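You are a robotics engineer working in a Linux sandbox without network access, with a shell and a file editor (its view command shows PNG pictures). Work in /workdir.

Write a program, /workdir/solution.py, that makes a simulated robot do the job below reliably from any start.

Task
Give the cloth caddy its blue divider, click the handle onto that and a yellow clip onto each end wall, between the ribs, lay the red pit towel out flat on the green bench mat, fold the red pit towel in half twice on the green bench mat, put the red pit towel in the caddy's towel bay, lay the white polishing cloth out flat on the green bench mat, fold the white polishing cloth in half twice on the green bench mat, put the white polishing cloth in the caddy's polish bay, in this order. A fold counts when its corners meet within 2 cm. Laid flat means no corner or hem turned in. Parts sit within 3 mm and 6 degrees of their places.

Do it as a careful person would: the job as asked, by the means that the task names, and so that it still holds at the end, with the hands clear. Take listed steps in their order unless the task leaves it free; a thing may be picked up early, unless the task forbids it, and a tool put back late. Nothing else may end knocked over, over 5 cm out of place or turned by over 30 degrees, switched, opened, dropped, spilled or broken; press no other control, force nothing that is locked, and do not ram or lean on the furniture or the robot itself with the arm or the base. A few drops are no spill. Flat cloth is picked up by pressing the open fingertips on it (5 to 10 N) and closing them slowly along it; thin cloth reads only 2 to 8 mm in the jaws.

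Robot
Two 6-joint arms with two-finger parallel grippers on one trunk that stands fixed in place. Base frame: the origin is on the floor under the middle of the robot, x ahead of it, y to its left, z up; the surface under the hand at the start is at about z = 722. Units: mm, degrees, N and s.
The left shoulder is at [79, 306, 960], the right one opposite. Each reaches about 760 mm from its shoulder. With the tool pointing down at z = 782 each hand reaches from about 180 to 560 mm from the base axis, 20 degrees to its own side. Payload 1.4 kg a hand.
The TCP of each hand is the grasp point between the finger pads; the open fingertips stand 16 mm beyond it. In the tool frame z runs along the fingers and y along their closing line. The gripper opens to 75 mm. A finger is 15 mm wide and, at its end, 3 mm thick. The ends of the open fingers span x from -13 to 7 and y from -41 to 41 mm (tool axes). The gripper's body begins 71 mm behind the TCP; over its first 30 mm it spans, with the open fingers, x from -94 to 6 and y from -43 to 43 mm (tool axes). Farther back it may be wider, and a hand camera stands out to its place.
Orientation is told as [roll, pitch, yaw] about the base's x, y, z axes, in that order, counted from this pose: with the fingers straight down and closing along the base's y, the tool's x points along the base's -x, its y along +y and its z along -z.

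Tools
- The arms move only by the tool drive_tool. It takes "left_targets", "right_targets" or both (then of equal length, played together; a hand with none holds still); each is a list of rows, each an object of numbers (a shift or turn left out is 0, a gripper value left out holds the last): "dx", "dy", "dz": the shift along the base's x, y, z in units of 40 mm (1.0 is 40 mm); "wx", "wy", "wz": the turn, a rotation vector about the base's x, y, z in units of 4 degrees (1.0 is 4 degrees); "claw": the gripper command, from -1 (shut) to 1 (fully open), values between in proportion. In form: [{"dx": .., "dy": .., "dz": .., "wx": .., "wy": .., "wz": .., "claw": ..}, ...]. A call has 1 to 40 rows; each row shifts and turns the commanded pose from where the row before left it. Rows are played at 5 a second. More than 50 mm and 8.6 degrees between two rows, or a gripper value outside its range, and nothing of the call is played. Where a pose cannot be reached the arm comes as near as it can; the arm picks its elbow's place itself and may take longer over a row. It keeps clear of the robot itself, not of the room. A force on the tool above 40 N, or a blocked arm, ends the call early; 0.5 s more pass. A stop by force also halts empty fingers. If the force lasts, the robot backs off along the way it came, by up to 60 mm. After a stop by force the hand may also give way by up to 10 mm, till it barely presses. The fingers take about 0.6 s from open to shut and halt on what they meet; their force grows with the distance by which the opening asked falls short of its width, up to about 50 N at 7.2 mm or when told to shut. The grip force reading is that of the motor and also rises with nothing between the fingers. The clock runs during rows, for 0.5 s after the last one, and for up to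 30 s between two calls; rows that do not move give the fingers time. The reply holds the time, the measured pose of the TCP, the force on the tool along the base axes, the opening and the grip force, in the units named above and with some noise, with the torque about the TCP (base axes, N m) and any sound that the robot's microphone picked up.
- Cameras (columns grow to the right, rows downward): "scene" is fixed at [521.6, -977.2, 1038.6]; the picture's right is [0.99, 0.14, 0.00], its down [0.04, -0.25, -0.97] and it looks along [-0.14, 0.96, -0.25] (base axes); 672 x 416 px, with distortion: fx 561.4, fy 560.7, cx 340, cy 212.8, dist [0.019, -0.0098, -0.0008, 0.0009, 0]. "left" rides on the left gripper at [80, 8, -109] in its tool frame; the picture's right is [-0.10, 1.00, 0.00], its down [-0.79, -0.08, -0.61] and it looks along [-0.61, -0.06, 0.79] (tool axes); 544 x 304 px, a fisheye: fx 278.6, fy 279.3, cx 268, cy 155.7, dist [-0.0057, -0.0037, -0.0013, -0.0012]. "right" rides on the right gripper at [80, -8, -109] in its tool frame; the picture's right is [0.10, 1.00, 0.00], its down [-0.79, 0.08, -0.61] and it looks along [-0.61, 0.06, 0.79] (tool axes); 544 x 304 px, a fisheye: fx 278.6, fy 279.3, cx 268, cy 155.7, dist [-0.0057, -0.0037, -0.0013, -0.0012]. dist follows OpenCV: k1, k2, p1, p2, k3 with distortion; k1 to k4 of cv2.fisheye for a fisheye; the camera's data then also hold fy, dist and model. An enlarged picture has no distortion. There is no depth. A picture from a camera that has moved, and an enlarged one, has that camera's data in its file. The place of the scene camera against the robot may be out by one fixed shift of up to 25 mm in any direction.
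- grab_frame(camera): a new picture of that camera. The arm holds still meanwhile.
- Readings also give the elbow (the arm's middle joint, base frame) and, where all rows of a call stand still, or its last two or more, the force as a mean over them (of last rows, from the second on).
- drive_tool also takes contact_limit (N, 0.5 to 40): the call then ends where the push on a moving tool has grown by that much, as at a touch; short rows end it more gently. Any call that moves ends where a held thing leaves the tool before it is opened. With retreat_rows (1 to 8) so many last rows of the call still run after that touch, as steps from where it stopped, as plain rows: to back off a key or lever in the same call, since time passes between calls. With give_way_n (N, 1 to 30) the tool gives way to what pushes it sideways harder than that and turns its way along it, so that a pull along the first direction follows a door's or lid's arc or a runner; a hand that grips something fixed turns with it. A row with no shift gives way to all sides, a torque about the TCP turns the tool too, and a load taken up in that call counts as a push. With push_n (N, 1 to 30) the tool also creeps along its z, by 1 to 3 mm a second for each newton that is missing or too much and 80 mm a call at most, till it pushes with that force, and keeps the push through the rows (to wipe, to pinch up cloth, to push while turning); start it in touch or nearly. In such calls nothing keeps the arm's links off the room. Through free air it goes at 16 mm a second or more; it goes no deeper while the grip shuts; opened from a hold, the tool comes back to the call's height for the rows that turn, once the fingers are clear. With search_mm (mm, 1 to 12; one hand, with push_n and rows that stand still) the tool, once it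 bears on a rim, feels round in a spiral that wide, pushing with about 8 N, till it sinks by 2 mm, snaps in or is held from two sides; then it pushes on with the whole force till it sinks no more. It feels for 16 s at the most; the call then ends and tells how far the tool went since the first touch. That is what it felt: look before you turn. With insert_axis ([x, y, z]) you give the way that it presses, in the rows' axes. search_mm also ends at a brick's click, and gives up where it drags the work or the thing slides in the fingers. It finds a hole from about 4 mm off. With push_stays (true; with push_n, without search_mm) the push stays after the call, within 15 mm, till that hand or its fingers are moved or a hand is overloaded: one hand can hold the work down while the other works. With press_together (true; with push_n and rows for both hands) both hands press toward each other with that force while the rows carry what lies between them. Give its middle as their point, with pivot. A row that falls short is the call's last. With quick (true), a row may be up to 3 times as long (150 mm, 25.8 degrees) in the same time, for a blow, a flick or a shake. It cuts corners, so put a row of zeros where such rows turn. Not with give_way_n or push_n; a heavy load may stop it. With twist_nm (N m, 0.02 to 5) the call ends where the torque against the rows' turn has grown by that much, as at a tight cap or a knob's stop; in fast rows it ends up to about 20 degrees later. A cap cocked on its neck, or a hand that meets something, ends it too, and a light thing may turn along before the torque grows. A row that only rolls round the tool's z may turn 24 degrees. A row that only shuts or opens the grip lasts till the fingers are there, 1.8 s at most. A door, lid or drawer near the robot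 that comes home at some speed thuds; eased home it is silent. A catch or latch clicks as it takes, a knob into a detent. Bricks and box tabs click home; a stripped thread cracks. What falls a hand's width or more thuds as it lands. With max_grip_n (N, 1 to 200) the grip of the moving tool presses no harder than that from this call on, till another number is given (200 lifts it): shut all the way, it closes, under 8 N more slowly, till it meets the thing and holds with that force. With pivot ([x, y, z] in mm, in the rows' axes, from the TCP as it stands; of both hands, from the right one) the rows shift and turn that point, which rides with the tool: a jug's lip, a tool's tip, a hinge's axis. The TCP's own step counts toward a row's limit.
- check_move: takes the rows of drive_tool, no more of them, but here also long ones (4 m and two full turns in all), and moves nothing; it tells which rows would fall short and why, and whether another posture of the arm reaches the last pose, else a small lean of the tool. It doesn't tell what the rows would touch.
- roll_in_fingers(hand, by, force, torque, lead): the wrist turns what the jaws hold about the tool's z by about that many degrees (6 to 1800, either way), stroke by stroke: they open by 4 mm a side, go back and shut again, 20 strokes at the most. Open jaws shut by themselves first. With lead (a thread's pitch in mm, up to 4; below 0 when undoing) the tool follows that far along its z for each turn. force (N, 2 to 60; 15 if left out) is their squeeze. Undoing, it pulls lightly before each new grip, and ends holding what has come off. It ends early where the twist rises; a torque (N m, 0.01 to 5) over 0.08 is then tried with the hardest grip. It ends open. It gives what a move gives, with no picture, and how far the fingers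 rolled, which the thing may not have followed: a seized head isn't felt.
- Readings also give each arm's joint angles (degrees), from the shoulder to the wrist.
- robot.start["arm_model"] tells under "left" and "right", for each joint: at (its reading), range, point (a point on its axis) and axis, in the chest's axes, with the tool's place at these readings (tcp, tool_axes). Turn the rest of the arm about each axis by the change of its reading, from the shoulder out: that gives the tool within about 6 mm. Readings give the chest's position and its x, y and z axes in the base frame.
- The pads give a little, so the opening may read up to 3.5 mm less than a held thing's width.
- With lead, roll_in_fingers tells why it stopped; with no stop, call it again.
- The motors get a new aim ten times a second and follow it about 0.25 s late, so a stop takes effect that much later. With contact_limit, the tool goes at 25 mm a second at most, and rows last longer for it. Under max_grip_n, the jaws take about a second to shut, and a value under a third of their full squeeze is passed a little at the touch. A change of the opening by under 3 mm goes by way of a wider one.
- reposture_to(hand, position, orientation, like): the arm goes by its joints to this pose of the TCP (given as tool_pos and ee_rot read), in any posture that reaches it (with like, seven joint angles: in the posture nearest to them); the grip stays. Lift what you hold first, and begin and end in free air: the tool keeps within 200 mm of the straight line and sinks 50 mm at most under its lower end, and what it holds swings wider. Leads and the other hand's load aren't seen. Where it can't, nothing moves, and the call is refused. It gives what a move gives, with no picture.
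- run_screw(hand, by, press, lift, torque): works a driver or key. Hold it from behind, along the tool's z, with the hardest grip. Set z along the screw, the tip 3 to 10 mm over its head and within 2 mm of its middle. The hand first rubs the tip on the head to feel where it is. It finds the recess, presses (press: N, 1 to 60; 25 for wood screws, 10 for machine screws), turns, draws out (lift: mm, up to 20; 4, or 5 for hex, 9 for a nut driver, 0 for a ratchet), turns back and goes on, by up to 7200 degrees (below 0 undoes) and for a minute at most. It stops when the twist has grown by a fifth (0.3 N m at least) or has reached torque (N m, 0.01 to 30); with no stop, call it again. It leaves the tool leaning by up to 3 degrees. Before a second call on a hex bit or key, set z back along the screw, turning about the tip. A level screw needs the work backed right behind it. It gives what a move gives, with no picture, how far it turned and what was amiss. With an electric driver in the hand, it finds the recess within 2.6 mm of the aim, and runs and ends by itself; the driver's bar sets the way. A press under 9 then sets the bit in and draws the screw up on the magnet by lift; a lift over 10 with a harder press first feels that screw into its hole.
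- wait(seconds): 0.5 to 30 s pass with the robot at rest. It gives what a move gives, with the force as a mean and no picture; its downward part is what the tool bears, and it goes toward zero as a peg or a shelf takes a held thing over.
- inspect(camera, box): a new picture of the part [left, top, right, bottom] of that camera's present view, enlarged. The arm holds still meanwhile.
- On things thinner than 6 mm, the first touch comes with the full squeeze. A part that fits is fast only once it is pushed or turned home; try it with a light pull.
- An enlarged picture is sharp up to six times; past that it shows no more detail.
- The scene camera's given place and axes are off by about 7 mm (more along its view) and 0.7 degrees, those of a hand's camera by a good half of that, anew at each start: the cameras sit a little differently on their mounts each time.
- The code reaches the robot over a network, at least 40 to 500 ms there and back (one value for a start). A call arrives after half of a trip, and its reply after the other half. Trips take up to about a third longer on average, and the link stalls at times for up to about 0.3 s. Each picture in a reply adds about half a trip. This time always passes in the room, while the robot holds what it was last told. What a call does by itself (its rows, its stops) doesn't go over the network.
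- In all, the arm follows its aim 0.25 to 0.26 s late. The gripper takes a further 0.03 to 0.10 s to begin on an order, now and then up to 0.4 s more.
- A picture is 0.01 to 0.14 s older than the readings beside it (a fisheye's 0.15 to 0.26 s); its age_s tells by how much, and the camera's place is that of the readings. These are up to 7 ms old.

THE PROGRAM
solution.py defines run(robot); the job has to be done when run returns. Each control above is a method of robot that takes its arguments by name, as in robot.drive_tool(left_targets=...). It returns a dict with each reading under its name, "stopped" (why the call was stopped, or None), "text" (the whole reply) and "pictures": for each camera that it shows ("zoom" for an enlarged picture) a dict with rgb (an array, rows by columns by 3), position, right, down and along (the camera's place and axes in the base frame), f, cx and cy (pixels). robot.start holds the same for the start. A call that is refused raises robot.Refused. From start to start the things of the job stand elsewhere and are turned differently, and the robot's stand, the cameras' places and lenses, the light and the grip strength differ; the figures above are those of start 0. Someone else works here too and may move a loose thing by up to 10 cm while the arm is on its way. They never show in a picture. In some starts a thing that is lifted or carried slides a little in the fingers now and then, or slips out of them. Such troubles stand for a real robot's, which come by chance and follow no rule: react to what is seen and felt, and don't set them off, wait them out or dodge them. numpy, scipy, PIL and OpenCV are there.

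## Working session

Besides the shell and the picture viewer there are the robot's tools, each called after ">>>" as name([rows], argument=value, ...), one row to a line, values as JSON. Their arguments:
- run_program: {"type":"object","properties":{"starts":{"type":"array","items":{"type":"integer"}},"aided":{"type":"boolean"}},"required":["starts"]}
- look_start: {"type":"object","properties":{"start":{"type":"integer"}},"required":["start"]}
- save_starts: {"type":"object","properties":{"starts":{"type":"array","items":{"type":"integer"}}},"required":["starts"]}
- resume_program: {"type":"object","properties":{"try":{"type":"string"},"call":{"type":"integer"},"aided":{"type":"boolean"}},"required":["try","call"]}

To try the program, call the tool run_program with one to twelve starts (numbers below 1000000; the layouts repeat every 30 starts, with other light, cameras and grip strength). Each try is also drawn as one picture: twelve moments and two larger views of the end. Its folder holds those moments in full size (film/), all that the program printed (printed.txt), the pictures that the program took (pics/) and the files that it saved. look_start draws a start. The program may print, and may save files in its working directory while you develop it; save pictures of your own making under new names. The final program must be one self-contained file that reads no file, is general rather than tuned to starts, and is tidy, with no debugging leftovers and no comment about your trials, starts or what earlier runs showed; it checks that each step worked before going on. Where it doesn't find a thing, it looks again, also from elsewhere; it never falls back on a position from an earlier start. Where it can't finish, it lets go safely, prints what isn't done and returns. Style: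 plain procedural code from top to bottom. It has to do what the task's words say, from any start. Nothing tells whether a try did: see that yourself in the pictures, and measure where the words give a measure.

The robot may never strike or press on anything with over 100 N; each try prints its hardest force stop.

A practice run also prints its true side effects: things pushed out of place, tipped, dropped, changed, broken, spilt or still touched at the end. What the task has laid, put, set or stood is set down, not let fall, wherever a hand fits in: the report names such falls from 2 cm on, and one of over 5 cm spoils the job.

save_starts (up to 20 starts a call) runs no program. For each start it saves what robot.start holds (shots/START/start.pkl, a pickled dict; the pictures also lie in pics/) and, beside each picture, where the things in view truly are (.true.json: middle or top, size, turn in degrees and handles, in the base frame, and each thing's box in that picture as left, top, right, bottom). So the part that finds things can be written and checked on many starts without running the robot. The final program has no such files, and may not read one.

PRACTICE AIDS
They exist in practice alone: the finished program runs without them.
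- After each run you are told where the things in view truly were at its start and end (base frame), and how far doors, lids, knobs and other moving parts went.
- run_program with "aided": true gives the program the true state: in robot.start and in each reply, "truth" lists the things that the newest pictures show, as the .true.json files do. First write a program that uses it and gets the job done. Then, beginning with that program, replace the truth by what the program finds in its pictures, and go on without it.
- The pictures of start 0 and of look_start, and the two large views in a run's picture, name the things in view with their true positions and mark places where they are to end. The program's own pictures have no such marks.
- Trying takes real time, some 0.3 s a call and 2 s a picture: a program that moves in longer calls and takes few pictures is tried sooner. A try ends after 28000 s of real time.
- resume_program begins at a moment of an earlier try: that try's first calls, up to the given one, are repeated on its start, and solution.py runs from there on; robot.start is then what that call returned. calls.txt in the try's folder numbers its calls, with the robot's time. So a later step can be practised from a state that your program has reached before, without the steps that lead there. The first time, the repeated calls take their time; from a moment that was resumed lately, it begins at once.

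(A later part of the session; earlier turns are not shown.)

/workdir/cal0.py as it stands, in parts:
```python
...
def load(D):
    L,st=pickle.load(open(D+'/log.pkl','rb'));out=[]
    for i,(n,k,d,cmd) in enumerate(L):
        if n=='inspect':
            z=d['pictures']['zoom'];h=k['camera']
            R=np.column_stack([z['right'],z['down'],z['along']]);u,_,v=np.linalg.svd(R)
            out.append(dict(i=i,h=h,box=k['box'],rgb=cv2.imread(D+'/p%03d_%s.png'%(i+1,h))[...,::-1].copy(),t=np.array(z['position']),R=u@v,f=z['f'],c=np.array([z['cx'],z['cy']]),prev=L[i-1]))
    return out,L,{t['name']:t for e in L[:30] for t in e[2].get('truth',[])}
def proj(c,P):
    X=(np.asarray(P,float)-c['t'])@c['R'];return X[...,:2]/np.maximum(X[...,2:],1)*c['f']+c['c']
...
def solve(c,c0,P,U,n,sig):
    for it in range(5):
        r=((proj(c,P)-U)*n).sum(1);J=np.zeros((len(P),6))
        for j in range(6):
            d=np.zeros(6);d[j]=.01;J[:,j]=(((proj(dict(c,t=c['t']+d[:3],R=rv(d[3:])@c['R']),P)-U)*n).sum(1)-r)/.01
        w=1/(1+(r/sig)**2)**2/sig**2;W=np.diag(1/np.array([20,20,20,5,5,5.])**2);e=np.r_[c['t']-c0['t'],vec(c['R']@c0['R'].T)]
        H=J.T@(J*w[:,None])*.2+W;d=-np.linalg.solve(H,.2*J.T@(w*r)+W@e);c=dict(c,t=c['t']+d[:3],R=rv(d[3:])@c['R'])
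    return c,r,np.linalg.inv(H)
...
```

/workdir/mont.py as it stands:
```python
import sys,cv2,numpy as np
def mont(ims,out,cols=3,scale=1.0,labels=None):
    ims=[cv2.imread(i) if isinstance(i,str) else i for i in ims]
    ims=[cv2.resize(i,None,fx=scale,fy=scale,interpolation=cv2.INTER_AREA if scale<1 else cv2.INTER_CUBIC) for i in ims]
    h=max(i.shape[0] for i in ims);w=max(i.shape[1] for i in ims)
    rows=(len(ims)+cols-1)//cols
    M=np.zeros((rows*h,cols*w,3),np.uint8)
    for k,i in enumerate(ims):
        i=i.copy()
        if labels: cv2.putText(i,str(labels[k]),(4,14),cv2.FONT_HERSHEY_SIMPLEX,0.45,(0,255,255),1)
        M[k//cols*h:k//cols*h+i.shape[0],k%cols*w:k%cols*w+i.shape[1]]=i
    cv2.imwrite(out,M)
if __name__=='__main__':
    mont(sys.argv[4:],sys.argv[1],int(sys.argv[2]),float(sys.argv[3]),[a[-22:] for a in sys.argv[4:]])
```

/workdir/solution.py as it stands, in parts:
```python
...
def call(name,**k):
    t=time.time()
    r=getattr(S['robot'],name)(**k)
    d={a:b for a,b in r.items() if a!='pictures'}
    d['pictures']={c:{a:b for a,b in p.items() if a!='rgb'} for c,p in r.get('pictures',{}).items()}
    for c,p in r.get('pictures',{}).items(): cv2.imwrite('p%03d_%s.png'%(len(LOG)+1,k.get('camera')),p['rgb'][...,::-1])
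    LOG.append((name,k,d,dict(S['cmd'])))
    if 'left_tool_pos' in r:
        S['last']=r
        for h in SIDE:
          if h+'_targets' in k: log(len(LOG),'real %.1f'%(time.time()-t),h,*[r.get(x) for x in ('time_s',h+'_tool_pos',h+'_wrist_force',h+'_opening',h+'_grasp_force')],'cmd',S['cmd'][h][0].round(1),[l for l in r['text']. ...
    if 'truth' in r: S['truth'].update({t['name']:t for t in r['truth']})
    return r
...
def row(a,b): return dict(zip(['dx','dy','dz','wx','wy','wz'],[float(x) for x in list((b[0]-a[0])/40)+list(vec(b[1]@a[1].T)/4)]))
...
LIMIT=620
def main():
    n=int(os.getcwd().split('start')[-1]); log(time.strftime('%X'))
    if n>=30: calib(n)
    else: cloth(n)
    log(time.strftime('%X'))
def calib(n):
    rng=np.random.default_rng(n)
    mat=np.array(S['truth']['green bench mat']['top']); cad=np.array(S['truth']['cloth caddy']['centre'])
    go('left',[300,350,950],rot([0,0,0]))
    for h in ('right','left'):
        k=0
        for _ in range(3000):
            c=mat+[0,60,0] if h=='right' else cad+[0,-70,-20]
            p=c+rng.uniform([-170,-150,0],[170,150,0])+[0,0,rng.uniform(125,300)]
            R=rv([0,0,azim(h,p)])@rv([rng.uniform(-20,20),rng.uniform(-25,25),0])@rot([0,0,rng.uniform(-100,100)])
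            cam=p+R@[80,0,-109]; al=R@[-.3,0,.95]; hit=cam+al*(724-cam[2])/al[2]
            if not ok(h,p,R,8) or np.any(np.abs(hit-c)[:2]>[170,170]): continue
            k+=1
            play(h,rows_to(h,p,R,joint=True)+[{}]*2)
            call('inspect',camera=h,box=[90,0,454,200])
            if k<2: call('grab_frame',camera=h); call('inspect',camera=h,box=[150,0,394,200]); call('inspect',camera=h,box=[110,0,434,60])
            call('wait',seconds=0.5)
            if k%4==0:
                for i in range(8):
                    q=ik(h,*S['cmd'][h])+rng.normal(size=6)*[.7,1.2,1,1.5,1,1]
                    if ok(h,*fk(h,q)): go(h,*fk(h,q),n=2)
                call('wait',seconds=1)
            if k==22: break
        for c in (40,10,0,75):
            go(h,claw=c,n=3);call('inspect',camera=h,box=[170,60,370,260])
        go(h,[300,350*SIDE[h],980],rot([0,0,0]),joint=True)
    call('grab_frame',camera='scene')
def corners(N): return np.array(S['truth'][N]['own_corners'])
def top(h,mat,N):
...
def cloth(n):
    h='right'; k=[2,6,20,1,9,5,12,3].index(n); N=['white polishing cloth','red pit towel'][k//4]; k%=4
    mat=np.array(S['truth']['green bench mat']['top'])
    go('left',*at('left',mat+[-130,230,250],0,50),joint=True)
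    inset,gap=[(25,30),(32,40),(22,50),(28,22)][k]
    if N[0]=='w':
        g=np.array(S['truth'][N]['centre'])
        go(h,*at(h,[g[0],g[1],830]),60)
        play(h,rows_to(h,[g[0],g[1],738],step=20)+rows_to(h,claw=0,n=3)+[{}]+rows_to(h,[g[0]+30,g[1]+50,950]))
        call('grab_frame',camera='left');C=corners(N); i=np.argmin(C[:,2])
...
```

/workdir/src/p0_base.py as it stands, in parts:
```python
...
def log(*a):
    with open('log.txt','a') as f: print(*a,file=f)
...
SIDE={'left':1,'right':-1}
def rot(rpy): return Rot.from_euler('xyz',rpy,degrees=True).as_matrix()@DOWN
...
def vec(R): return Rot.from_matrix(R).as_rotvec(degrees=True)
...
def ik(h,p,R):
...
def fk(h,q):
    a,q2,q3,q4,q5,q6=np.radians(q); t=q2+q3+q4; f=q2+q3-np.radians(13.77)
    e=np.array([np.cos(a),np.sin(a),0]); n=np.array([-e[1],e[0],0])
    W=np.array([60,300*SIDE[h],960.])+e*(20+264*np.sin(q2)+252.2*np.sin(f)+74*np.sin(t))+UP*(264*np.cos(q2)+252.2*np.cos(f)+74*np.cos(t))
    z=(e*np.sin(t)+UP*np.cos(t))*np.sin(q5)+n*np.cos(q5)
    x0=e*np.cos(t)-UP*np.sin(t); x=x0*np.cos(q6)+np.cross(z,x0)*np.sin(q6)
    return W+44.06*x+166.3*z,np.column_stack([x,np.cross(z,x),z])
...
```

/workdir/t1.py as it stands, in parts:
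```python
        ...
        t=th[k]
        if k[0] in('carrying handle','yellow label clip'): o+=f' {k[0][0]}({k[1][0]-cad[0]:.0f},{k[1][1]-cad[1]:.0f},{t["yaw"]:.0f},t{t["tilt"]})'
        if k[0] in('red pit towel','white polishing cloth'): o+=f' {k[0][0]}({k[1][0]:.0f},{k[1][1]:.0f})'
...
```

View /workdir/v/a.png

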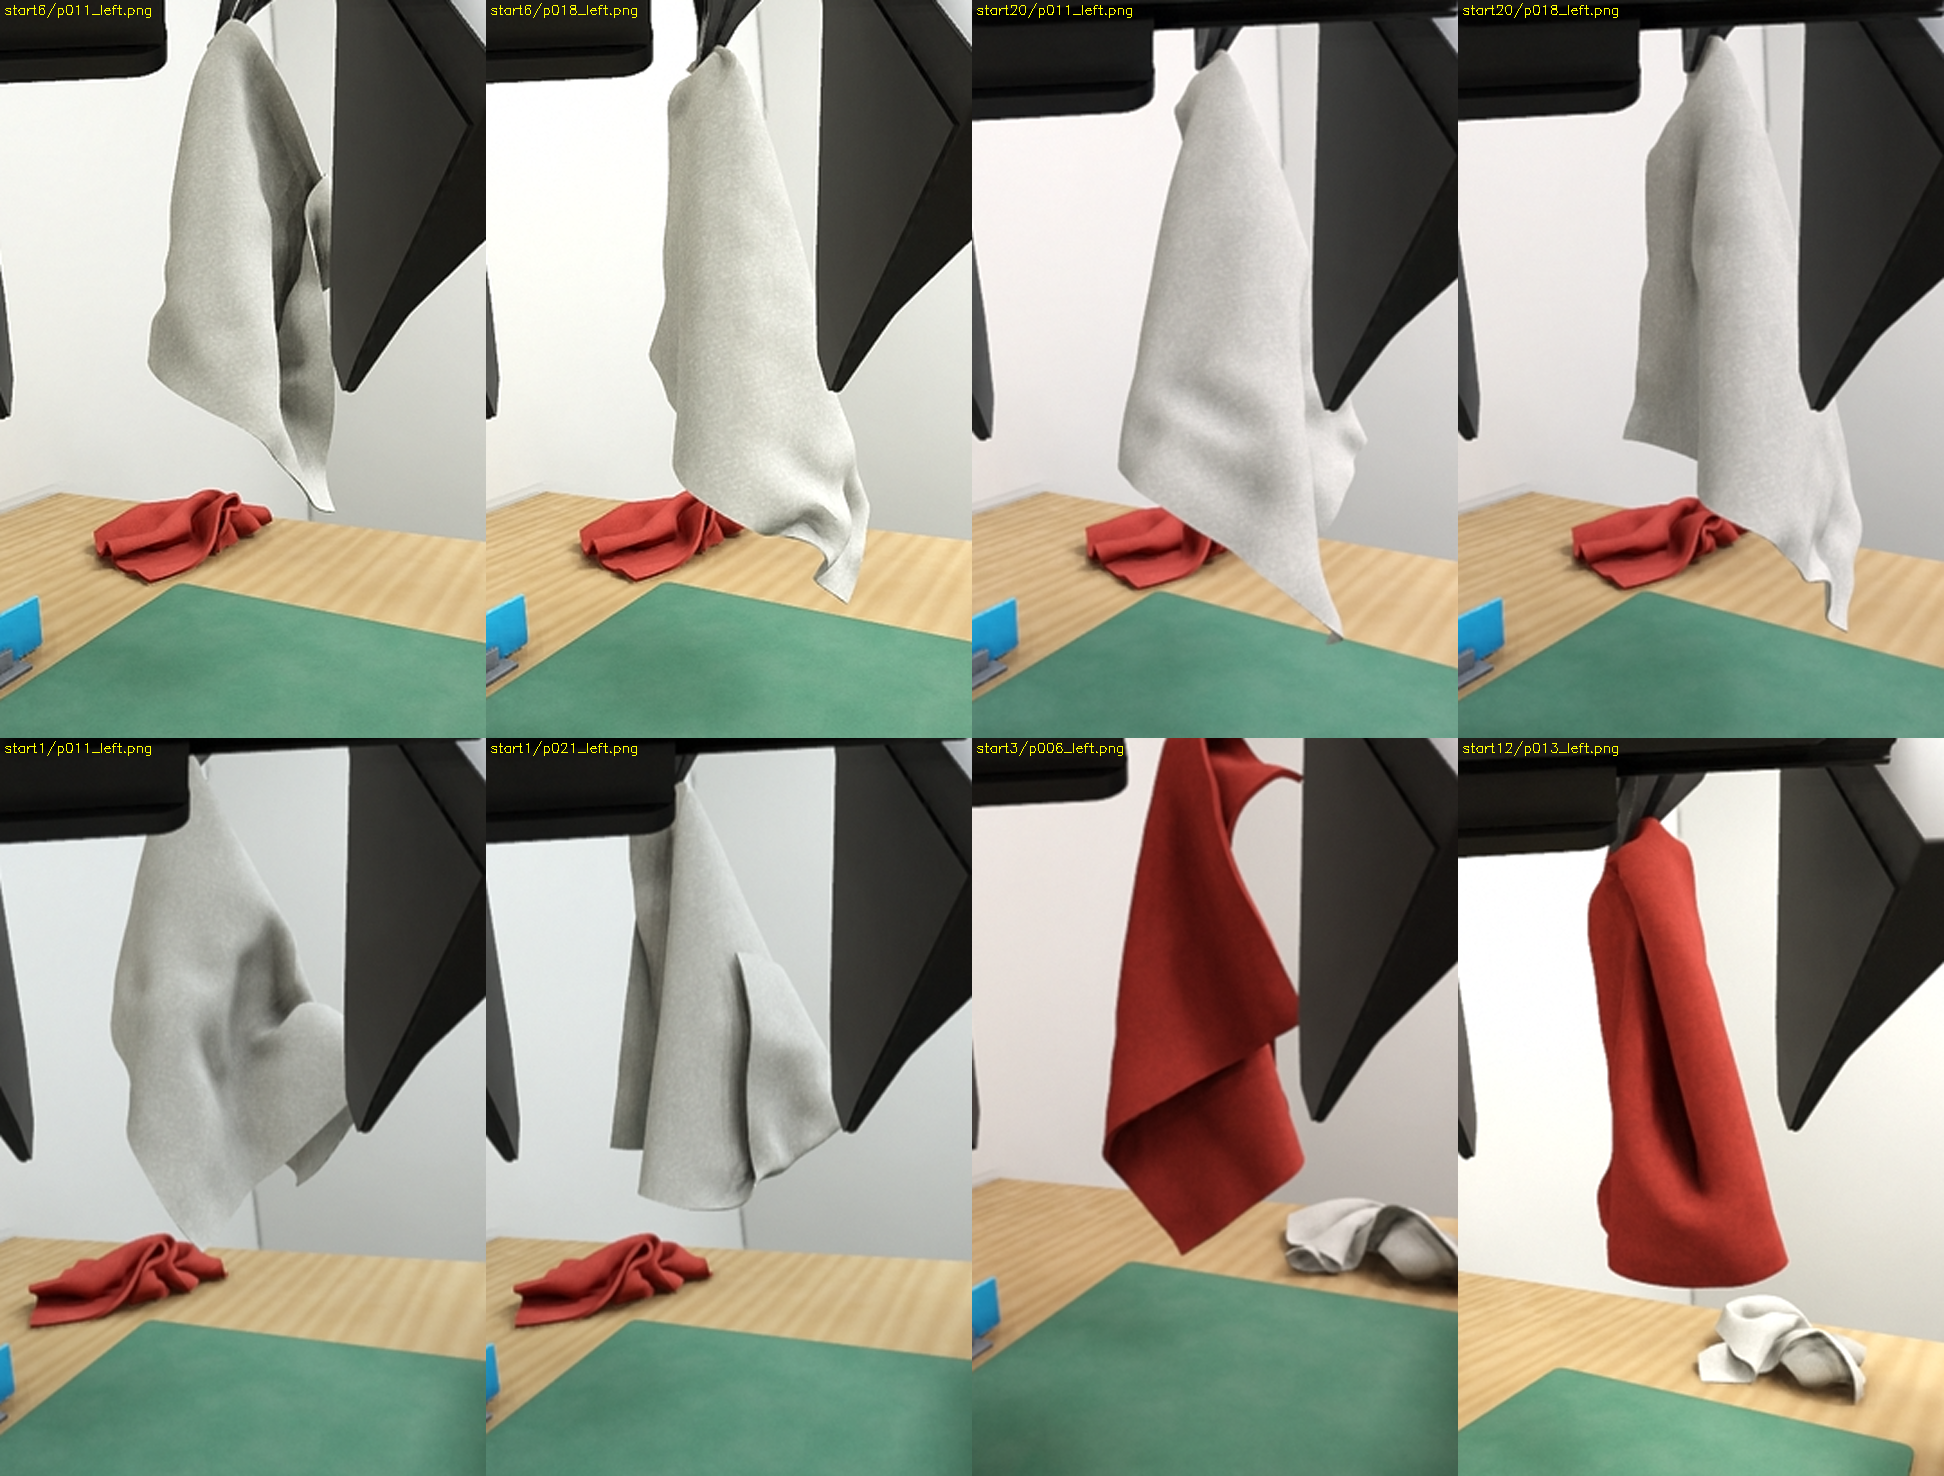

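```bash
cd /workdir && cat > t15.py <<'E'
exec(open('/workdir/cal0.py').read())
def jac(h,q):
    p,R=fk(h,q);return np.array([np.r_[(fk(h,q+e*.01)[0]-p)/1000,np.radians(vec(fk(h,q+e*.01)[1]@R.T))]/np.radians(.01) for e in np.eye(6)]).T
im=np.full((900,1500,3),255,np.uint8)
for s in (30,31,37,54):
  L,st=pickle.load(open(f'runs/006_start{s}/log.pkl','rb'))
  for h in SIDE:
    X=[]
    for n,k,d,cmd in L:
        if h+'_targets' in k:
            q=ik(h,np.array(d[h+'_tool_pos']),rot(d[h+'_ee_rot']));qc=ik(h,*cmd[h])
            X.append((qc-q,-jac(h,q).T@np.r_[d[h+'_wrist_force'],d[h+'_moment']],q,[len(k[h+'_targets'])]*6))
    X=np.array(X);dq=np.diff(X[:,2],axis=0);X=X[1:];m=X[:,2,2]>60
    f=[np.polyfit(X[m,0,j],X[m,1,j],1) for j in range(6)]
    print(s,h[0],np.array(f)[:,0]*57.3,np.array(f)[:,1],np.array([np.corrcoef(X[m,0,j],X[m,1,j])[0,1] for j in range(6)]))
    big=m&(X[:,3,0]>4)
    print('   +',np.array([np.median(X[big&(dq[:,j]>3),0,j]) for j in range(6)]),'-',np.array([np.median(X[big&(dq[:,j]<-3),0,j]) for j in range(6)]),np.array([np.std(X[big&(dq[:,j]>3),0,j]) for j in range(6)]))
    for j in range(6):
        o=np.array([250+500*(j%3),225+450*(j//3)])
        if s==30:
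            for x in X: cv2.circle(im,tuple((o+[x[0,j]*80,-x[1,j]*[80,60,60,400,400,400][j]]).astype(int)),2,(255,0,0) if x[2,2]>60 else (0,0,255),-1)
cv2.imwrite('v/a.png',im)
import glob,collections
T=collections.Counter()
for f in glob.glob('runs/00[456]_*/log.pkl'):
    L=pickle.load(open(f,'rb'));L=L[0] if isinstance(L,tuple) else L
    for e in L:
        if e[2].get('stopped'): T[(e[2]['stopped'][:40],e[2]['text'].split('\n')[0][:230])]+=1
for k,v in T.most_common(8):print(v,k)
E
python3 t15.py 2>/dev/null
```

```text
30 l [22.40 -4.51 76.77 -8.91  3.32  2.52] [-0.09 -0.08 -0.09 -0.01  0.06  0.02] [ 0.35 -0.15  0.87 -0.14  0.34  0.24]
   + [0.14 1.02 0.99 0.73 0.68 0.76] - [-0.17 -1.07 -1.06 -0.89 -0.71 -0.73] [0.17 0.18 0.33 0.42 0.13 0.26]
30 r [28.89 -8.30 69.56  7.69 -0.09  1.90] [ 0.08 -0.31  0.04 -0.15  0.05 -0.04] [ 0.62 -0.24  0.76  0.12 -0.01  0.17]
   + [0.29 1.04 0.75 0.67 0.58 0.71] - [-0.49 -0.95 -0.94 -1.17 -0.75 -0.70] [0.13 0.25 0.29 0.23 0.18 0.35]
31 l [ 26.79 -11.43  84.29   4.71   2.28   5.08] [ 0.06 -0.15 -0.24 -0.18 -0.01  0.03] [ 0.42 -0.28  0.89  0.06  0.17  0.35]
   + [0.23 0.74 1.04 0.74 0.56 0.59] - [-0.25 -1.11 -0.79 -0.69 -0.70 -0.69] [0.18 0.21 0.29 0.17 0.16 0.13]
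31 r [ 20.09  -4.32  68.86 -15.57   2.88   2.18] [-0.00  0.07  0.11  0.09 -0.00 -0.02] [ 0.54 -0.15  0.89 -0.30  0.27  0.25]
   + [0.34 1.04 0.82 0.77 0.70 0.69] - [-0.32 -0.91 -1.04 -0.71 -0.74 -0.63] [0.27 0.17 0.13 0.67 0.15 0.20]
37 l [ 36.65 -12.30  82.50  13.05   4.34   2.68] [-0.08 -0.19  0.33  0.04  0.01 -0.01] [ 0.56 -0.34  0.87  0.16  0.42  0.17]
   + [0.29 1.08 0.68 0.75 0.79 0.68] - [-0.05 -1.02 -1.06 -0.96 -0.75 -0.48] [0.16 0.38 0.30 0.35 0.14 0.16]
37 r [ 26.07 -10.69  67.58 -23.44  -0.55   3.84] [ 0.05 -0.30  0.03 -0.01  0.01  0.02] [ 0.56 -0.29  0.88 -0.39 -0.04  0.34]
   + [0.31 0.95 1.06 0.61 0.87 0.73] - [-0.51 -1.32 -0.93 -0.78 -0.86 -0.69] [0.15 0.19 0.26 0.39 0.13 0.24]
54 l [ 37.39  -3.92  69.23 -18.03   3.27   0.38] [ 0.06 -0.23 -0.04 -0.18 -0.02  0.01] [ 0.37 -0.11  0.84 -0.25  0.22  0.03]
   + [0.07 1.20 0.75 0.56 0.60 0.61] - [-0.19 -1.46 -0.97 -0.84 -0.85 -0.63] [0.12 0.23 0.43 0.28 0.16 0.11]
54 r [ 25.52 -14.63  86.55 -15.35   1.09   4.98] [ 0.14 -0.16 -0.49 -0.43 -0.01  0.00] [ 0.48 -0.39  0.89 -0.19  0.10  0.38]
   + [0.25 1.05 0.85 0.56 0.54 0.42] - [-0.49 -0.96 -1.02 -0.71 -0.74 -0.68] [0.11 0.16 0.21 0.45 0.11 0.13]
1 ('stopped in row 16 (right hand): the forc', 'time_s: 36.4')
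1 ('stopped in row 16 (right hand): the forc', 'time_s: 66.1')
1 ('stopped in row 15 (right hand): the forc', 'time_s: 31.2')
1 ('stopped in row 3 (right hand): the held ', 'time_s: 33.9')
1 ('stopped in row 1 (right hand): the held ', 'time_s: 34.8')
1 ('stopped in row 12 (right hand): the forc', 'time_s: 52.7')
1 ('stopped in row 15 (right hand): the forc', 'time_s: 27.5')
1 ('stopped in row 14 (right hand): the forc', 'time_s: 53.9')
```

```bash
cd /workdir && cat > src/a_motion.py <<'E'
"""Assembles the cloth caddy, then lays out, folds and stows the towel and the polishing cloth.

Lengths are in mm, angles in degrees. A pose is a pair (position, rotation matrix) in the base frame.
"""
import cv2
import numpy as np
from scipy.spatial.transform import Rotation

# ---------------------------------------------------------------- geometry

UP = np.array([0.0, 0.0, 1.0])
FLAT = np.array([1.0, 1.0, 0.0])
S = {}  # what the program knows at present; filled by begin()


def turn(vector):
    return cv2.Rodrigues(np.radians(np.array(vector, float)))[0]


def yaw(angle):
    return turn([0, 0, angle])


def turn_vector(rotation):
    return Rotation.from_matrix(rotation).as_rotvec(degrees=True)


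def length(vector):
    return np.linalg.norm(vector, axis=-1)


def unit(vector):
    vector = np.asarray(vector, float)
    return vector / (length(vector)[..., None] + 1e-12)


def bearing(vector):
    return np.degrees(np.arctan2(vector[1], vector[0]))


def wrap(angle, period=360):
    return (angle + period / 2) % period - period / 2


def place(pose, points):
    """From a pose's own frame to the frame that the pose is given in."""
    return pose[0] + np.asarray(points, float) @ pose[1].T


def local(pose, points):
    return (np.asarray(points, float) - pose[0]) @ pose[1]


def compose(a, b):
    return place(a, b[0]), a[1] @ b[1]


def invert(pose):
    return -pose[0] @ pose[1], pose[1].T


def raised(pose, height):
    return pose[0] + height * UP, pose[1]


def at_height(point, z):
    return np.array([point[0], point[1], z], float)


# ---------------------------------------------------------------- the arms

SIDE = {'left': 1, 'right': -1}
DOWN = np.diag([-1.0, 1.0, -1.0])
TIP = np.array([4.0, 0.0, 16.0])  # the fingertips, in the tool frame
UPPER_ARM, FOREARM, WRIST, ELBOW_BEND = 264.0, 252.2, 74.0, np.radians(13.77)
FLANGE = np.array([44.06, 0.0, 166.3])
JOINT_LOW = np.array([-143, -83, 42, -83, 7, -113])
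JOINT_HIGH = np.array([143, 113, 170, 83, 173, 113])
DEAD_BAND = np.array([0.5, 1.1, 0.95, 0.83, 0.84, 0.85])  # how far friction and play keep a joint behind its command
PLAY = np.array([0.2, 0.06, 0.05, 0.08, 0.12, 0.2])
STIFFNESS = np.array([80.0, 80.0, 80.0, 10.0, 10.0, 10.0])  # N m per radian
TABLE = 722.0
CLEAR = TABLE + 115  # a TCP this high passes over everything on the bench

# Calibration, estimated from the pictures. For each arm: joint offsets (6), the camera's shift and turn on its
# mount (6), the arm base's shift and turn (6) and sag (3). For the mat and the caddy: x, y and yaw.
SLOT = {'left': slice(0, 21), 'right': slice(21, 42), 'mat': slice(42, 45), 'caddy': slice(45, 48)}
ARM_GUESS = np.r_[0, -0.5, np.zeros(16), 0.04, 0.03, 0.6]
ARM_SPREAD = np.r_[0.8, 0.8, 1, 1.3, 1.7, 2.7, [3] * 3, [0.35] * 3, [3] * 3, [0.4] * 3, 0.03, 0.1, 0.3]


def arm_base(hand):
    return np.array([60.0, 300.0 * SIDE[hand], 960.0])


def forward(hand, joints):
    swing, shoulder, elbow, wrist, roll, spin = np.radians(joints)
    out = np.array([np.cos(swing), np.sin(swing), 0])
    side = np.array([-out[1], out[0], 0])
    pitch = shoulder + elbow + wrist
    links = np.array([UPPER_ARM, FOREARM, WRIST])
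    slopes = np.array([shoulder, shoulder + elbow - ELBOW_BEND, pitch])
    centre = arm_base(hand) + out * (20 + links @ np.sin(slopes)) + UP * (links @ np.cos(slopes))
    ahead = out * np.sin(pitch) + UP * np.cos(pitch)
    x = out * np.cos(pitch) - UP * np.sin(pitch)
    y = side * np.sin(roll) - ahead * np.cos(roll)
    rotation = np.column_stack([x * np.cos(spin) + y * np.sin(spin), y * np.cos(spin) - x * np.sin(spin),
                                ahead * np.sin(roll) + side * np.cos(roll)])
    return centre + rotation @ FLANGE, rotation


def inverse(hand, pose):
    """Joint angles for a pose; the elbow comes out straight if the pose is too far away."""
    centre = pose[0] - pose[1] @ FLANGE - arm_base(hand)
    swing = np.arctan2(centre[1], centre[0])
    out = np.array([np.cos(swing), np.sin(swing), 0])
    side = np.array([-out[1], out[0], 0])
    z = pose[1][:, 2]
    pitch = np.arctan2(z @ out, z[2]) % (2 * np.pi)
    radius, height = centre @ out - 20 - WRIST * np.sin(pitch), centre[2] - WRIST * np.cos(pitch)
    bend = np.arccos(min(1, (radius ** 2 + height ** 2 - UPPER_ARM ** 2 - FOREARM ** 2) / (2 * UPPER_ARM * FOREARM)))
    shoulder = np.arctan2(radius, height) - np.arctan2(FOREARM * np.sin(bend), UPPER_ARM + FOREARM * np.cos(bend))
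    roll = np.arccos(max(-1, min(1, z @ side)))
    x = out * np.cos(pitch) - UP * np.sin(pitch)
    y = side * np.sin(roll) - (out * np.sin(pitch) + UP * np.cos(pitch)) * np.cos(roll)
    spin = np.arctan2(y @ pose[1][:, 0], x @ pose[1][:, 0])
    return np.degrees([swing, shoulder, bend + ELBOW_BEND, pitch - shoulder - bend - ELBOW_BEND, roll, spin])


def joint_error(errors, joints):
    """By how much the true joint angles exceed the motors' readings."""
    _, shoulder, elbow, wrist, roll, _ = np.radians(joints)
    on_wrist = (0.74 + 0.6 * np.sin(roll)) * np.sin(shoulder + elbow + wrist)
    on_elbow = on_wrist + 4.5 * np.sin(shoulder + elbow - ELBOW_BEND)
    error = errors[:6].copy()
    error[1:4] += errors[18:21] * [on_elbow + 7.9 * np.sin(shoulder), on_elbow, on_wrist]
    return error


def base_error(hand, errors):
    rotation = turn(errors[15:18])
    return arm_base(hand) + errors[12:15] - rotation @ arm_base(hand), rotation


def errors_of(hand):
    return S['calibration'][SLOT[hand]]


def reading(hand):
    rotation = Rotation.from_euler('xyz', S['reply'][hand + '_ee_rot'], degrees=True).as_matrix()
    return np.array(S['reply'][hand + '_tool_pos'], float), rotation @ DOWN


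def opening(hand):
    return S['reply'][hand + '_opening']


def true_joints(hand, read, errors):
    joints = inverse(hand, read)
    return joints + joint_error(errors, joints) - PLAY * np.tanh((inverse(hand, S['command'][hand]) - joints) / 0.3)


def true_pose(hand, read, errors):
    return compose(base_error(hand, errors), forward(hand, true_joints(hand, read, errors)))


def tool(hand):
    """Where the TCP truly is."""
    return true_pose(hand, reading(hand), errors_of(hand))


def joints_for(hand, pose):
    return inverse(hand, compose(invert(base_error(hand, errors_of(hand))), pose))


def goal(hand):
    """Where the TCP will be after the moves planned so far."""
    return compose(base_error(hand, errors_of(hand)), forward(hand, S['goal'][hand]))


def reserve(hand, pose):
    """The least distance of a joint from the end of its useful range; below zero the pose is out of reach."""
    joints = joints_for(hand, pose)
    return min((joints - JOINT_LOW).min(), (JOINT_HIGH - joints).min())


def aim(point, heading, tilt):
    """The pose with the fingertips at a point, leaning so that they point along a heading, with the jaws level."""
    rotation = yaw(heading) @ turn([0, -tilt, 0]) @ DOWN
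    return point - rotation @ TIP, rotation


def outward(hand, point):
    return bearing(point - arm_base(hand))


def reach(hand, point, spin=0, tilt=0):
    """A pose with the fingertips at a point, leaning outward as nearly by the given tilt as the arm allows."""
    poses = []
    for lean in sorted(range(-30, 90, 3), key=lambda lean: abs(lean - tilt)):
        rotation = yaw(outward(hand, point)) @ turn([0, -lean, 0]) @ yaw(spin) @ DOWN
        poses.append((point - rotation @ TIP, rotation))
        if reserve(hand, poses[-1]) > 4:
            return poses[-1]
    return max(poses, key=lambda pose: reserve(hand, pose))


# ---------------------------------------------------------------- moving

def forget_command(hand):
    """After a stop the robot takes the place where the hand stands as its new command."""
    S['command'][hand] = reading(hand)
    S['goal'][hand] = true_joints(hand, reading(hand), errors_of(hand))
    S['lead'][hand] = np.zeros(6)
    S['push'][hand] = np.zeros(3)


def queue_row(hand):
    """Queues the command that takes the joints to their goal against friction and makes them give the push."""
    joints = S['goal'][hand]
    command = joints - joint_error(errors_of(hand), joints) + S['lead'][hand]
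    if S['push'][hand].any():
        tip = place(forward(hand, joints), TIP)
        levers = np.array([place(forward(hand, joints + step), TIP) - tip for step in np.eye(6) * np.degrees(0.001)])
        command += np.degrees(levers @ S['push'][hand] / STIFFNESS)
    S['queue'][hand].append((forward(hand, np.clip(command, JOINT_LOW - [4, 4, 20, 4, 4, 4], JOINT_HIGH + 4)), S['claw'][hand]))


def route(hand, pose, count):
    """Joint angles along the straight line to a pose, or straight through joint space if that line can't be held."""
    start, first, last = goal(hand), S['goal'][hand], joints_for(hand, pose)
    swing = turn_vector(pose[1] @ start[1].T)
    shares = np.arange(count + 1) / count
    path = np.array([joints_for(hand, (start[0] + share * (pose[0] - start[0]), turn(share * swing) @ start[1])) for share in shares])
    low, high = np.min([JOINT_LOW, first, last], 0) - 2, np.max([JOINT_HIGH, first, last], 0) + 2
    if (path < low).any() or (path > high).any() or np.abs(np.diff(path, axis=0)).max() > 30:
        path = first + shares[:, None] * (last - first)
    return path[1:]


def rows_needed(hand, pose, step):
    swing = max(length(turn_vector(pose[1] @ goal(hand)[1].T)), abs(joints_for(hand, pose)[5] - S['goal'][hand][5]) * 0.8)
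    return int(max(length(pose[0] - goal(hand)[0]) / step, swing / 7)) + 1


def plan(hand, pose=None, claw=None, step=35, rows=None, push=None):
    """Queues a move (step: mm a row). The opening and the force on what the tips touch change evenly along it."""
    pose = pose or goal(hand)
    count = rows or rows_needed(hand, pose, step)
    for index, joints in enumerate(route(hand, pose, count)):
        S['lead'][hand] = np.clip(S['lead'][hand] + (joints - S['goal'][hand]) * DEAD_BAND / 0.2, -DEAD_BAND, DEAD_BAND)
        S['goal'][hand] = joints
        if claw is not None:
            S['claw'][hand] += (claw - S['claw'][hand]) / (count - index)
        if push is not None:
            S['push'][hand] = S['push'][hand] + (push - S['push'][hand]) / (count - index)
        queue_row(hand)


def pause(hand, rows):
    for _ in range(rows):
        queue_row(hand)


def plan_together(poses, step=35, **options):
    """Queues moves of one or both hands that begin and end at the same time."""
    longest = max(len(S['queue'][hand]) for hand in poses)
    count = max(rows_needed(hand, pose, step) for hand, pose in poses.items())
    for hand, pose in poses.items():
        pause(hand, longest - len(S['queue'][hand]))
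        plan(hand, pose, rows=count, **options)


def play():
    """Runs the queued moves. Tells whether they ran to their end."""
    hands = [hand for hand in SIDE if S['queue'][hand]]
    rows = {hand: [] for hand in hands}
    for index in range(max(len(queue) for queue in S['queue'].values())):
        steps = {}
        for hand in hands:
            pose, claw = S['queue'][hand][min(index, len(S['queue'][hand]) - 1)]
            steps[hand] = pose[0] - S['command'][hand][0], turn_vector(pose[1] @ S['command'][hand][1].T), claw
            S['command'][hand] = pose
        parts = 1 + int(max(max(length(shift) / 49.5, length(swing) / 8.5) for shift, swing, _ in steps.values()))
        for hand, (shift, swing, claw) in steps.items():
            values = np.r_[shift / 40 / parts, swing / 4 / parts, np.clip(claw / 37.5 - 1, -1, 1)]
            rows[hand] += [dict(zip(('dx', 'dy', 'dz', 'wx', 'wy', 'wz', 'claw'), values.tolist()))] * parts
    S['queue'] = {hand: [] for hand in SIDE}
    for first in range(0, len(rows[hands[0]]) if hands else 0, 40):
        S['reply'] = S['robot'].drive_tool(**{hand + '_targets': rows[hand][first:first + 40] for hand in hands})
        if S['reply']['stopped'] or 'out of reach' in S['reply']['text']:
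            for hand in hands:
                forget_command(hand)
            return False
    return True


def travel(hand, pose, claw=None, height=CLEAR):
    """Queues a move that rises clear, crosses over and comes down to a pose."""
    start = goal(hand)
    if length((pose[0] - start[0]) * FLAT) > 12 or length(turn_vector(pose[1] @ start[1].T)) > 10:
        if start[0][2] < height - 5:
            plan(hand, raised(start, height - start[0][2]))
        plan(hand, raised(pose, max(0, height - pose[0][2])), claw, step=42)
    plan(hand, pose, claw, step=25)


def settle(hand, pose, tolerance=1.0, tries=6):
    """Goes to a nearby pose and works each joint through its friction until the fingertips are there."""
    plan(hand, pose, step=6)
    for attempt in range(tries + 1):
        pause(hand, 1)
        if not play():
            plan(hand, pose, step=6)
            play()
        now = tool(hand)
        if length(place(now, TIP) - place(pose, TIP)) < tolerance and length(turn_vector(now[1] @ pose[1].T)) < tolerance:
            return True
        if attempt < tries:
            missing = S['goal'][hand] - joints_for(hand, now)
            way = np.sign(missing)
            pull = way * np.clip((missing + S['lead'][hand]) * way, 0.7 * DEAD_BAND, 1.7 * DEAD_BAND)
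            S['lead'][hand] = np.where(np.abs(missing) > [0.05, 0.06, 0.08, 0.12, 0.12, 0.25], pull, S['lead'][hand])
            queue_row(hand)
    return False


E
cat > src/b_vision.py <<'E'
# ---------------------------------------------------------------- pictures

WIDE, AHEAD, BELOW, FINGERS = [60, 0, 484, 200], [90, 0, 454, 200], [90, 0, 454, 60], [170, 60, 370, 260]
MAT_TOP, FLOOR, RIM = TABLE + 2, TABLE + 4, TABLE + 44
MAT, CADDY, LABEL = np.array([320.0, 330.0, 2.0]), np.array([358.0, 178.0, 43.6]), np.array([42.0, 120.0, 0.0])


def finger_points(gap, side, margin=0.0):
    """Points on one finger, in the tool frame."""
    points = []
    for z in np.r_[16 + margin, 12:-36:-4, -45, -57, -66]:
        thickness = np.interp(-z, [-16, 13, 57], [3, 6, 24])
        for x in np.linspace(7 + margin, -6 - margin - 0.8 * (16 - z), 6):
            points += [[x, side * (gap / 2 + y), z] for y in (-margin, thickness / 2, thickness + margin)]
    return np.array(points)


def box_corners(size, centre=(0, 0, 0)):
    return np.array([[x, y, z] for x in (-0.5, 0.5) for y in (-0.5, 0.5) for z in (-0.5, 0.5)]) * size + centre


def project(view, points):
    seen = local(view['camera'], points)
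    return seen[..., :2] / np.maximum(seen[..., 2:], 1) * view['f'] + view['centre']


def cover(view, points):
    """The pixels that a convex body covers."""
    mask = np.zeros(view['rgb'].shape[:2], np.uint8)
    cv2.fillConvexPoly(mask, cv2.convexHull(np.clip(project(view, points), -9999, 9999).round().astype(np.int32)), 1)
    return mask > 0


def camera_mount(hand, errors):
    return S['mount'][hand][0] + errors[6:9], turn(errors[9:12]) @ S['mount'][hand][1]


def camera_pose(view, errors):
    return compose(true_pose(view['hand'], view['read'], errors), camera_mount(view['hand'], errors))


def picture_pose(picture):
    u, _, v = np.linalg.svd(np.column_stack([picture['right'], picture['down'], picture['along']]))
    return np.array(picture['position'], float), u @ v


def look(hand, box=AHEAD):
    """Takes an undistorted picture with a hand's camera."""
    if S['queue'][hand]:
        pause(hand, 1)
    play()
    picture = S['robot'].inspect(camera=hand, box=box)['pictures']['zoom']
    view = {'hand': hand, 'rgb': np.asarray(picture['rgb'], np.float32), 'f': picture['f'],
            'centre': np.array([picture['cx'], picture['cy']]) - 0.4,
            'read': compose(picture_pose(picture), invert(S['mount'][hand]))}
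    view['camera'] = camera_pose(view, errors_of(hand))
    view['tool'] = true_pose(hand, view['read'], errors_of(hand))
    view['hidden'] = cover(view, place(view['tool'], box_corners([100, 130, 40], [-42, 0, -82])))
    for side in (-1, 1):
        view['hidden'] |= cover(view, place(view['tool'], finger_points(opening(hand), side, 1.2)))
    return view


def tint(view, name):
    """A picture that is above zero on things of one colour, with NaN where the hand is in the way."""
    red, green, blue = view['rgb'].transpose(2, 0, 1)
    light = (red + green + blue) / 3 + 10
    value = {'green': lambda: np.minimum(green - red - 0.15 * light, green - blue),
             'grey': lambda: 1.5 * (0.12 * light - green + blue),
             'dark': lambda: 0.6 * cv2.blur(light, (61, 61)) - 0.8 * light,
             'wood': lambda: np.minimum(red - green, green - blue - 0.18 * light),
             'yellow': lambda: 0.6 * np.minimum(1.6 * green - 0.6 * red - blue - 0.45 * light, 3 * (red - 0.85 * green)),
             'blue': lambda: 0.8 * np.minimum(green - red - 0.4 * light, 2 * (blue - 0.95 * green)),
             'red': lambda: red - 1.5 * green + 0.5 * blue - 0.3 * light,
             'white': lambda: np.min([0.22 * light - green + red, 0.33 * light - red + blue, light - 85], axis=0),
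             }[name]() / cv2.blur(light, (61, 61))
    value[view['hidden']] = np.nan
    return value


def sample(image, pixels):
    pixels = pixels.astype(np.float32)
    return cv2.remap(image, pixels[..., 0], pixels[..., 1], cv2.INTER_LINEAR, borderValue=(np.nan,) * 3)


def ground(centre, radius, step):
    """A level square grid of points; rows run along y and columns along x."""
    x, y = np.meshgrid(*[np.arange(-radius, radius + step / 2, step)] * 2)
    return np.dstack([x, y, 0 * x]) + centre


def find_rectangle(evidence, grid, size, border):
    """The pose of the rectangle that best holds positive evidence with negative evidence around it, and its score."""
    step = grid[0, 1, 0] - grid[0, 0, 0]
    patch = ground(np.zeros(3), step * int((length(size[:2]) / 2 + border) / step + 1), step)
    evidence = np.nan_to_num(evidence).astype(np.float32)
    best = None, -1.0
    for angle in np.arange(-90, 90, 3 if size[0] > 100 else 6):
        beyond = (np.abs(patch @ yaw(angle))[..., :2] - size[:2] / 2).max(axis=2)
        inside, ring = beyond < 0, (beyond >= 0) & (beyond < border)
        score = cv2.filter2D(evidence, -1, np.float32(0.65 * inside / inside.sum() - 0.35 * ring / ring.sum()), borderType=cv2.BORDER_CONSTANT)
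        _, top, _, (column, row) = cv2.minMaxLoc(score)
        if top > best[1]:
            best = (grid[row, column], yaw(angle)), top
    return best


def box_edges(size, centre, margin, spacing, top_only=False):
    """Points along a box's edges: for each its place and the normals of the two faces that meet there."""
    axes, edges = np.eye(3), []
    for along, first, second in ((1, 0, 2), (0, 1, 2)) + (() if top_only else ((2, 0, 1),)):
        half = size[along] / 2 - margin
        for one in (-axes[first], axes[first]):
            for other in ((UP,) if top_only else (-axes[second], axes[second])):
                for offset in np.linspace(-half, half, int(2 * half / spacing) + 1):
                    edges.append([centre + (one + other) * size / 2 + offset * axes[along], one, other])
    return np.array(edges)


def placed_edges(pose, edges):
    edges = edges @ pose[1].T
    edges[:, 0] += pose[0]
    return edges


def find_edges(view, image, edges, span):
    """Looks across each edge for the steepest outward fall of the image. Gives which were found, where, and the normals."""
    pixels = project(view, edges[:, 0])
    normals = unit(project(view, edges[:, 0] + np.cross(edges[:, 1], edges[:, 2])) - pixels)[:, ::-1] * [1, -1]
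    normals *= np.sign(((project(view, edges[:, 0] + edges[:, 1]) - pixels) * normals).sum(1))[:, None]
    offsets = np.arange(-span - 2, span + 2.1, 0.5)
    profile = sample(image, pixels[:, None] + normals[:, None] * offsets[:, None])
    fall = np.nan_to_num(profile[:, :-4] - profile[:, 4:])
    peak, each = fall[:, 1:-1].argmax(1) + 1, np.arange(len(edges))
    before, top, after = fall[each, peak - 1], fall[each, peak], fall[each, peak + 1]
    offset = offsets[peak + 2] + 0.25 * (before - after) / np.minimum(before - 2 * top + after, -1e-9)
    found = (top > 0.17) & (before > 0) & (after > 0) & (top >= before) & (top >= after)
    return found, pixels + normals * offset[:, None], normals


def misfit(view, points, pixels, normals):
    """How far points project from pixels along the normals, and the gradient of that by the points' places."""
    seen = local(view['camera'], points)
    slope = np.c_[normals, -(normals * seen[:, :2]).sum(1) / seen[:, 2]] * view['f'] / seen[:, 2:]
    return ((project(view, points) - pixels) * normals).sum(1), slope @ view['camera'][1].T


def by_motion(points, gradient, pivot):
    """The gradient by a shift and a turn of all points about a pivot."""
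    return np.c_[gradient, np.radians(np.cross(points - pivot, gradient))]


def weights(residual, scale):
    return 0.2 / (1 + (residual / scale) ** 2) ** 2 / scale ** 2


def narrowing(span):
    return [(width, max(0.6, width / 4)) for width in (32, 20, 12, 7, 4, 3) if width <= span]


# ---------------------------------------------------------------- the mat, the caddy and the arms' errors

def frame(name, calibration=None):
    """The pose of the mat's or the caddy's middle, at floor level."""
    x, y, angle = (S['calibration'] if calibration is None else calibration)[SLOT[name]]
    return np.array([x, y, 0.0]), yaw(angle)


def set_frame(name, pose):
    slot = SLOT[name]
    S['calibration'][slot] = pose[0][0], pose[0][1], bearing(pose[1][:, 0])
    S['covariance'][slot, :] = S['covariance'][:, slot] = 0
    S['covariance'][slot, slot] = np.diag([400.0, 400.0, 25.0])


LANDMARKS = [('mat', 'green', box_edges(MAT, (TABLE + 1) * UP, 15, 6, True)),
             ('caddy', 'grey', box_edges(CADDY, (TABLE + CADDY[2] / 2) * UP, 12, 6, True)),
             ('caddy', 'dark', np.vstack([box_edges(LABEL, np.array([x, 0, FLOOR + 0.6]), 3, 3, True) for x in (-69, 109)]))]


def over_caddy(view, points, z, margin):
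    """Whether the lines of sight to the points cross the caddy's outline at a height."""
    sight = view['camera'][0] - points
    crossing = local(frame('caddy'), points + sight * (z - points[..., 2:]) / sight[..., 2:])
    return (np.abs(crossing[..., :2]) < CADDY[:2] / 2 + margin).all(-1)


def in_sight(view, colour, edges):
    if colour == 'green':
        return ~(over_caddy(view, edges[:, 0], RIM, 6) | over_caddy(view, edges[:, 0], RIM - 20, 6))
    if colour == 'grey':
        return ((view['camera'][0] - edges[:, 0]) * edges[:, 1]).sum(1) < -10
    return over_caddy(view, edges[:, 0], RIM, -9)


def locate(view, span=7):
    """Fits the calibration to the edges of the mat, the caddy and its labels. Gives how many of them fit, by colour."""
    slot, count = SLOT[view['hand']], len(S['calibration'])
    prior = np.r_[S['calibration'], np.zeros(6)]  # the last six: what this one view is off by besides
    certainty = np.diag(np.r_[np.zeros(count), [0.5 ** -2] * 3, [0.15 ** -2] * 3])
    certainty[:count, :count] = np.linalg.inv(S['covariance'])
    camera = camera_pose(view, prior[slot])
    moves = np.c_[np.zeros((6, count)), np.eye(6)]
    for index, step in enumerate(np.eye(21) * 0.01):
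        moved = camera_pose(view, prior[slot] + step)
        moves[:, slot.start + index] = np.r_[moved[0] - camera[0], turn_vector(moved[1] @ camera[1].T)] / 0.01
    images = {colour: tint(view, colour) for _, colour, _ in LANDMARKS}
    state, fitting = prior.copy(), {}
    for width, scale in narrowing(span):
        matches = []
        for name, colour, edges in LANDMARKS:
            placed = placed_edges(frame(name, state), edges)
            found, pixels, normals = find_edges(view, images[colour], placed, width)
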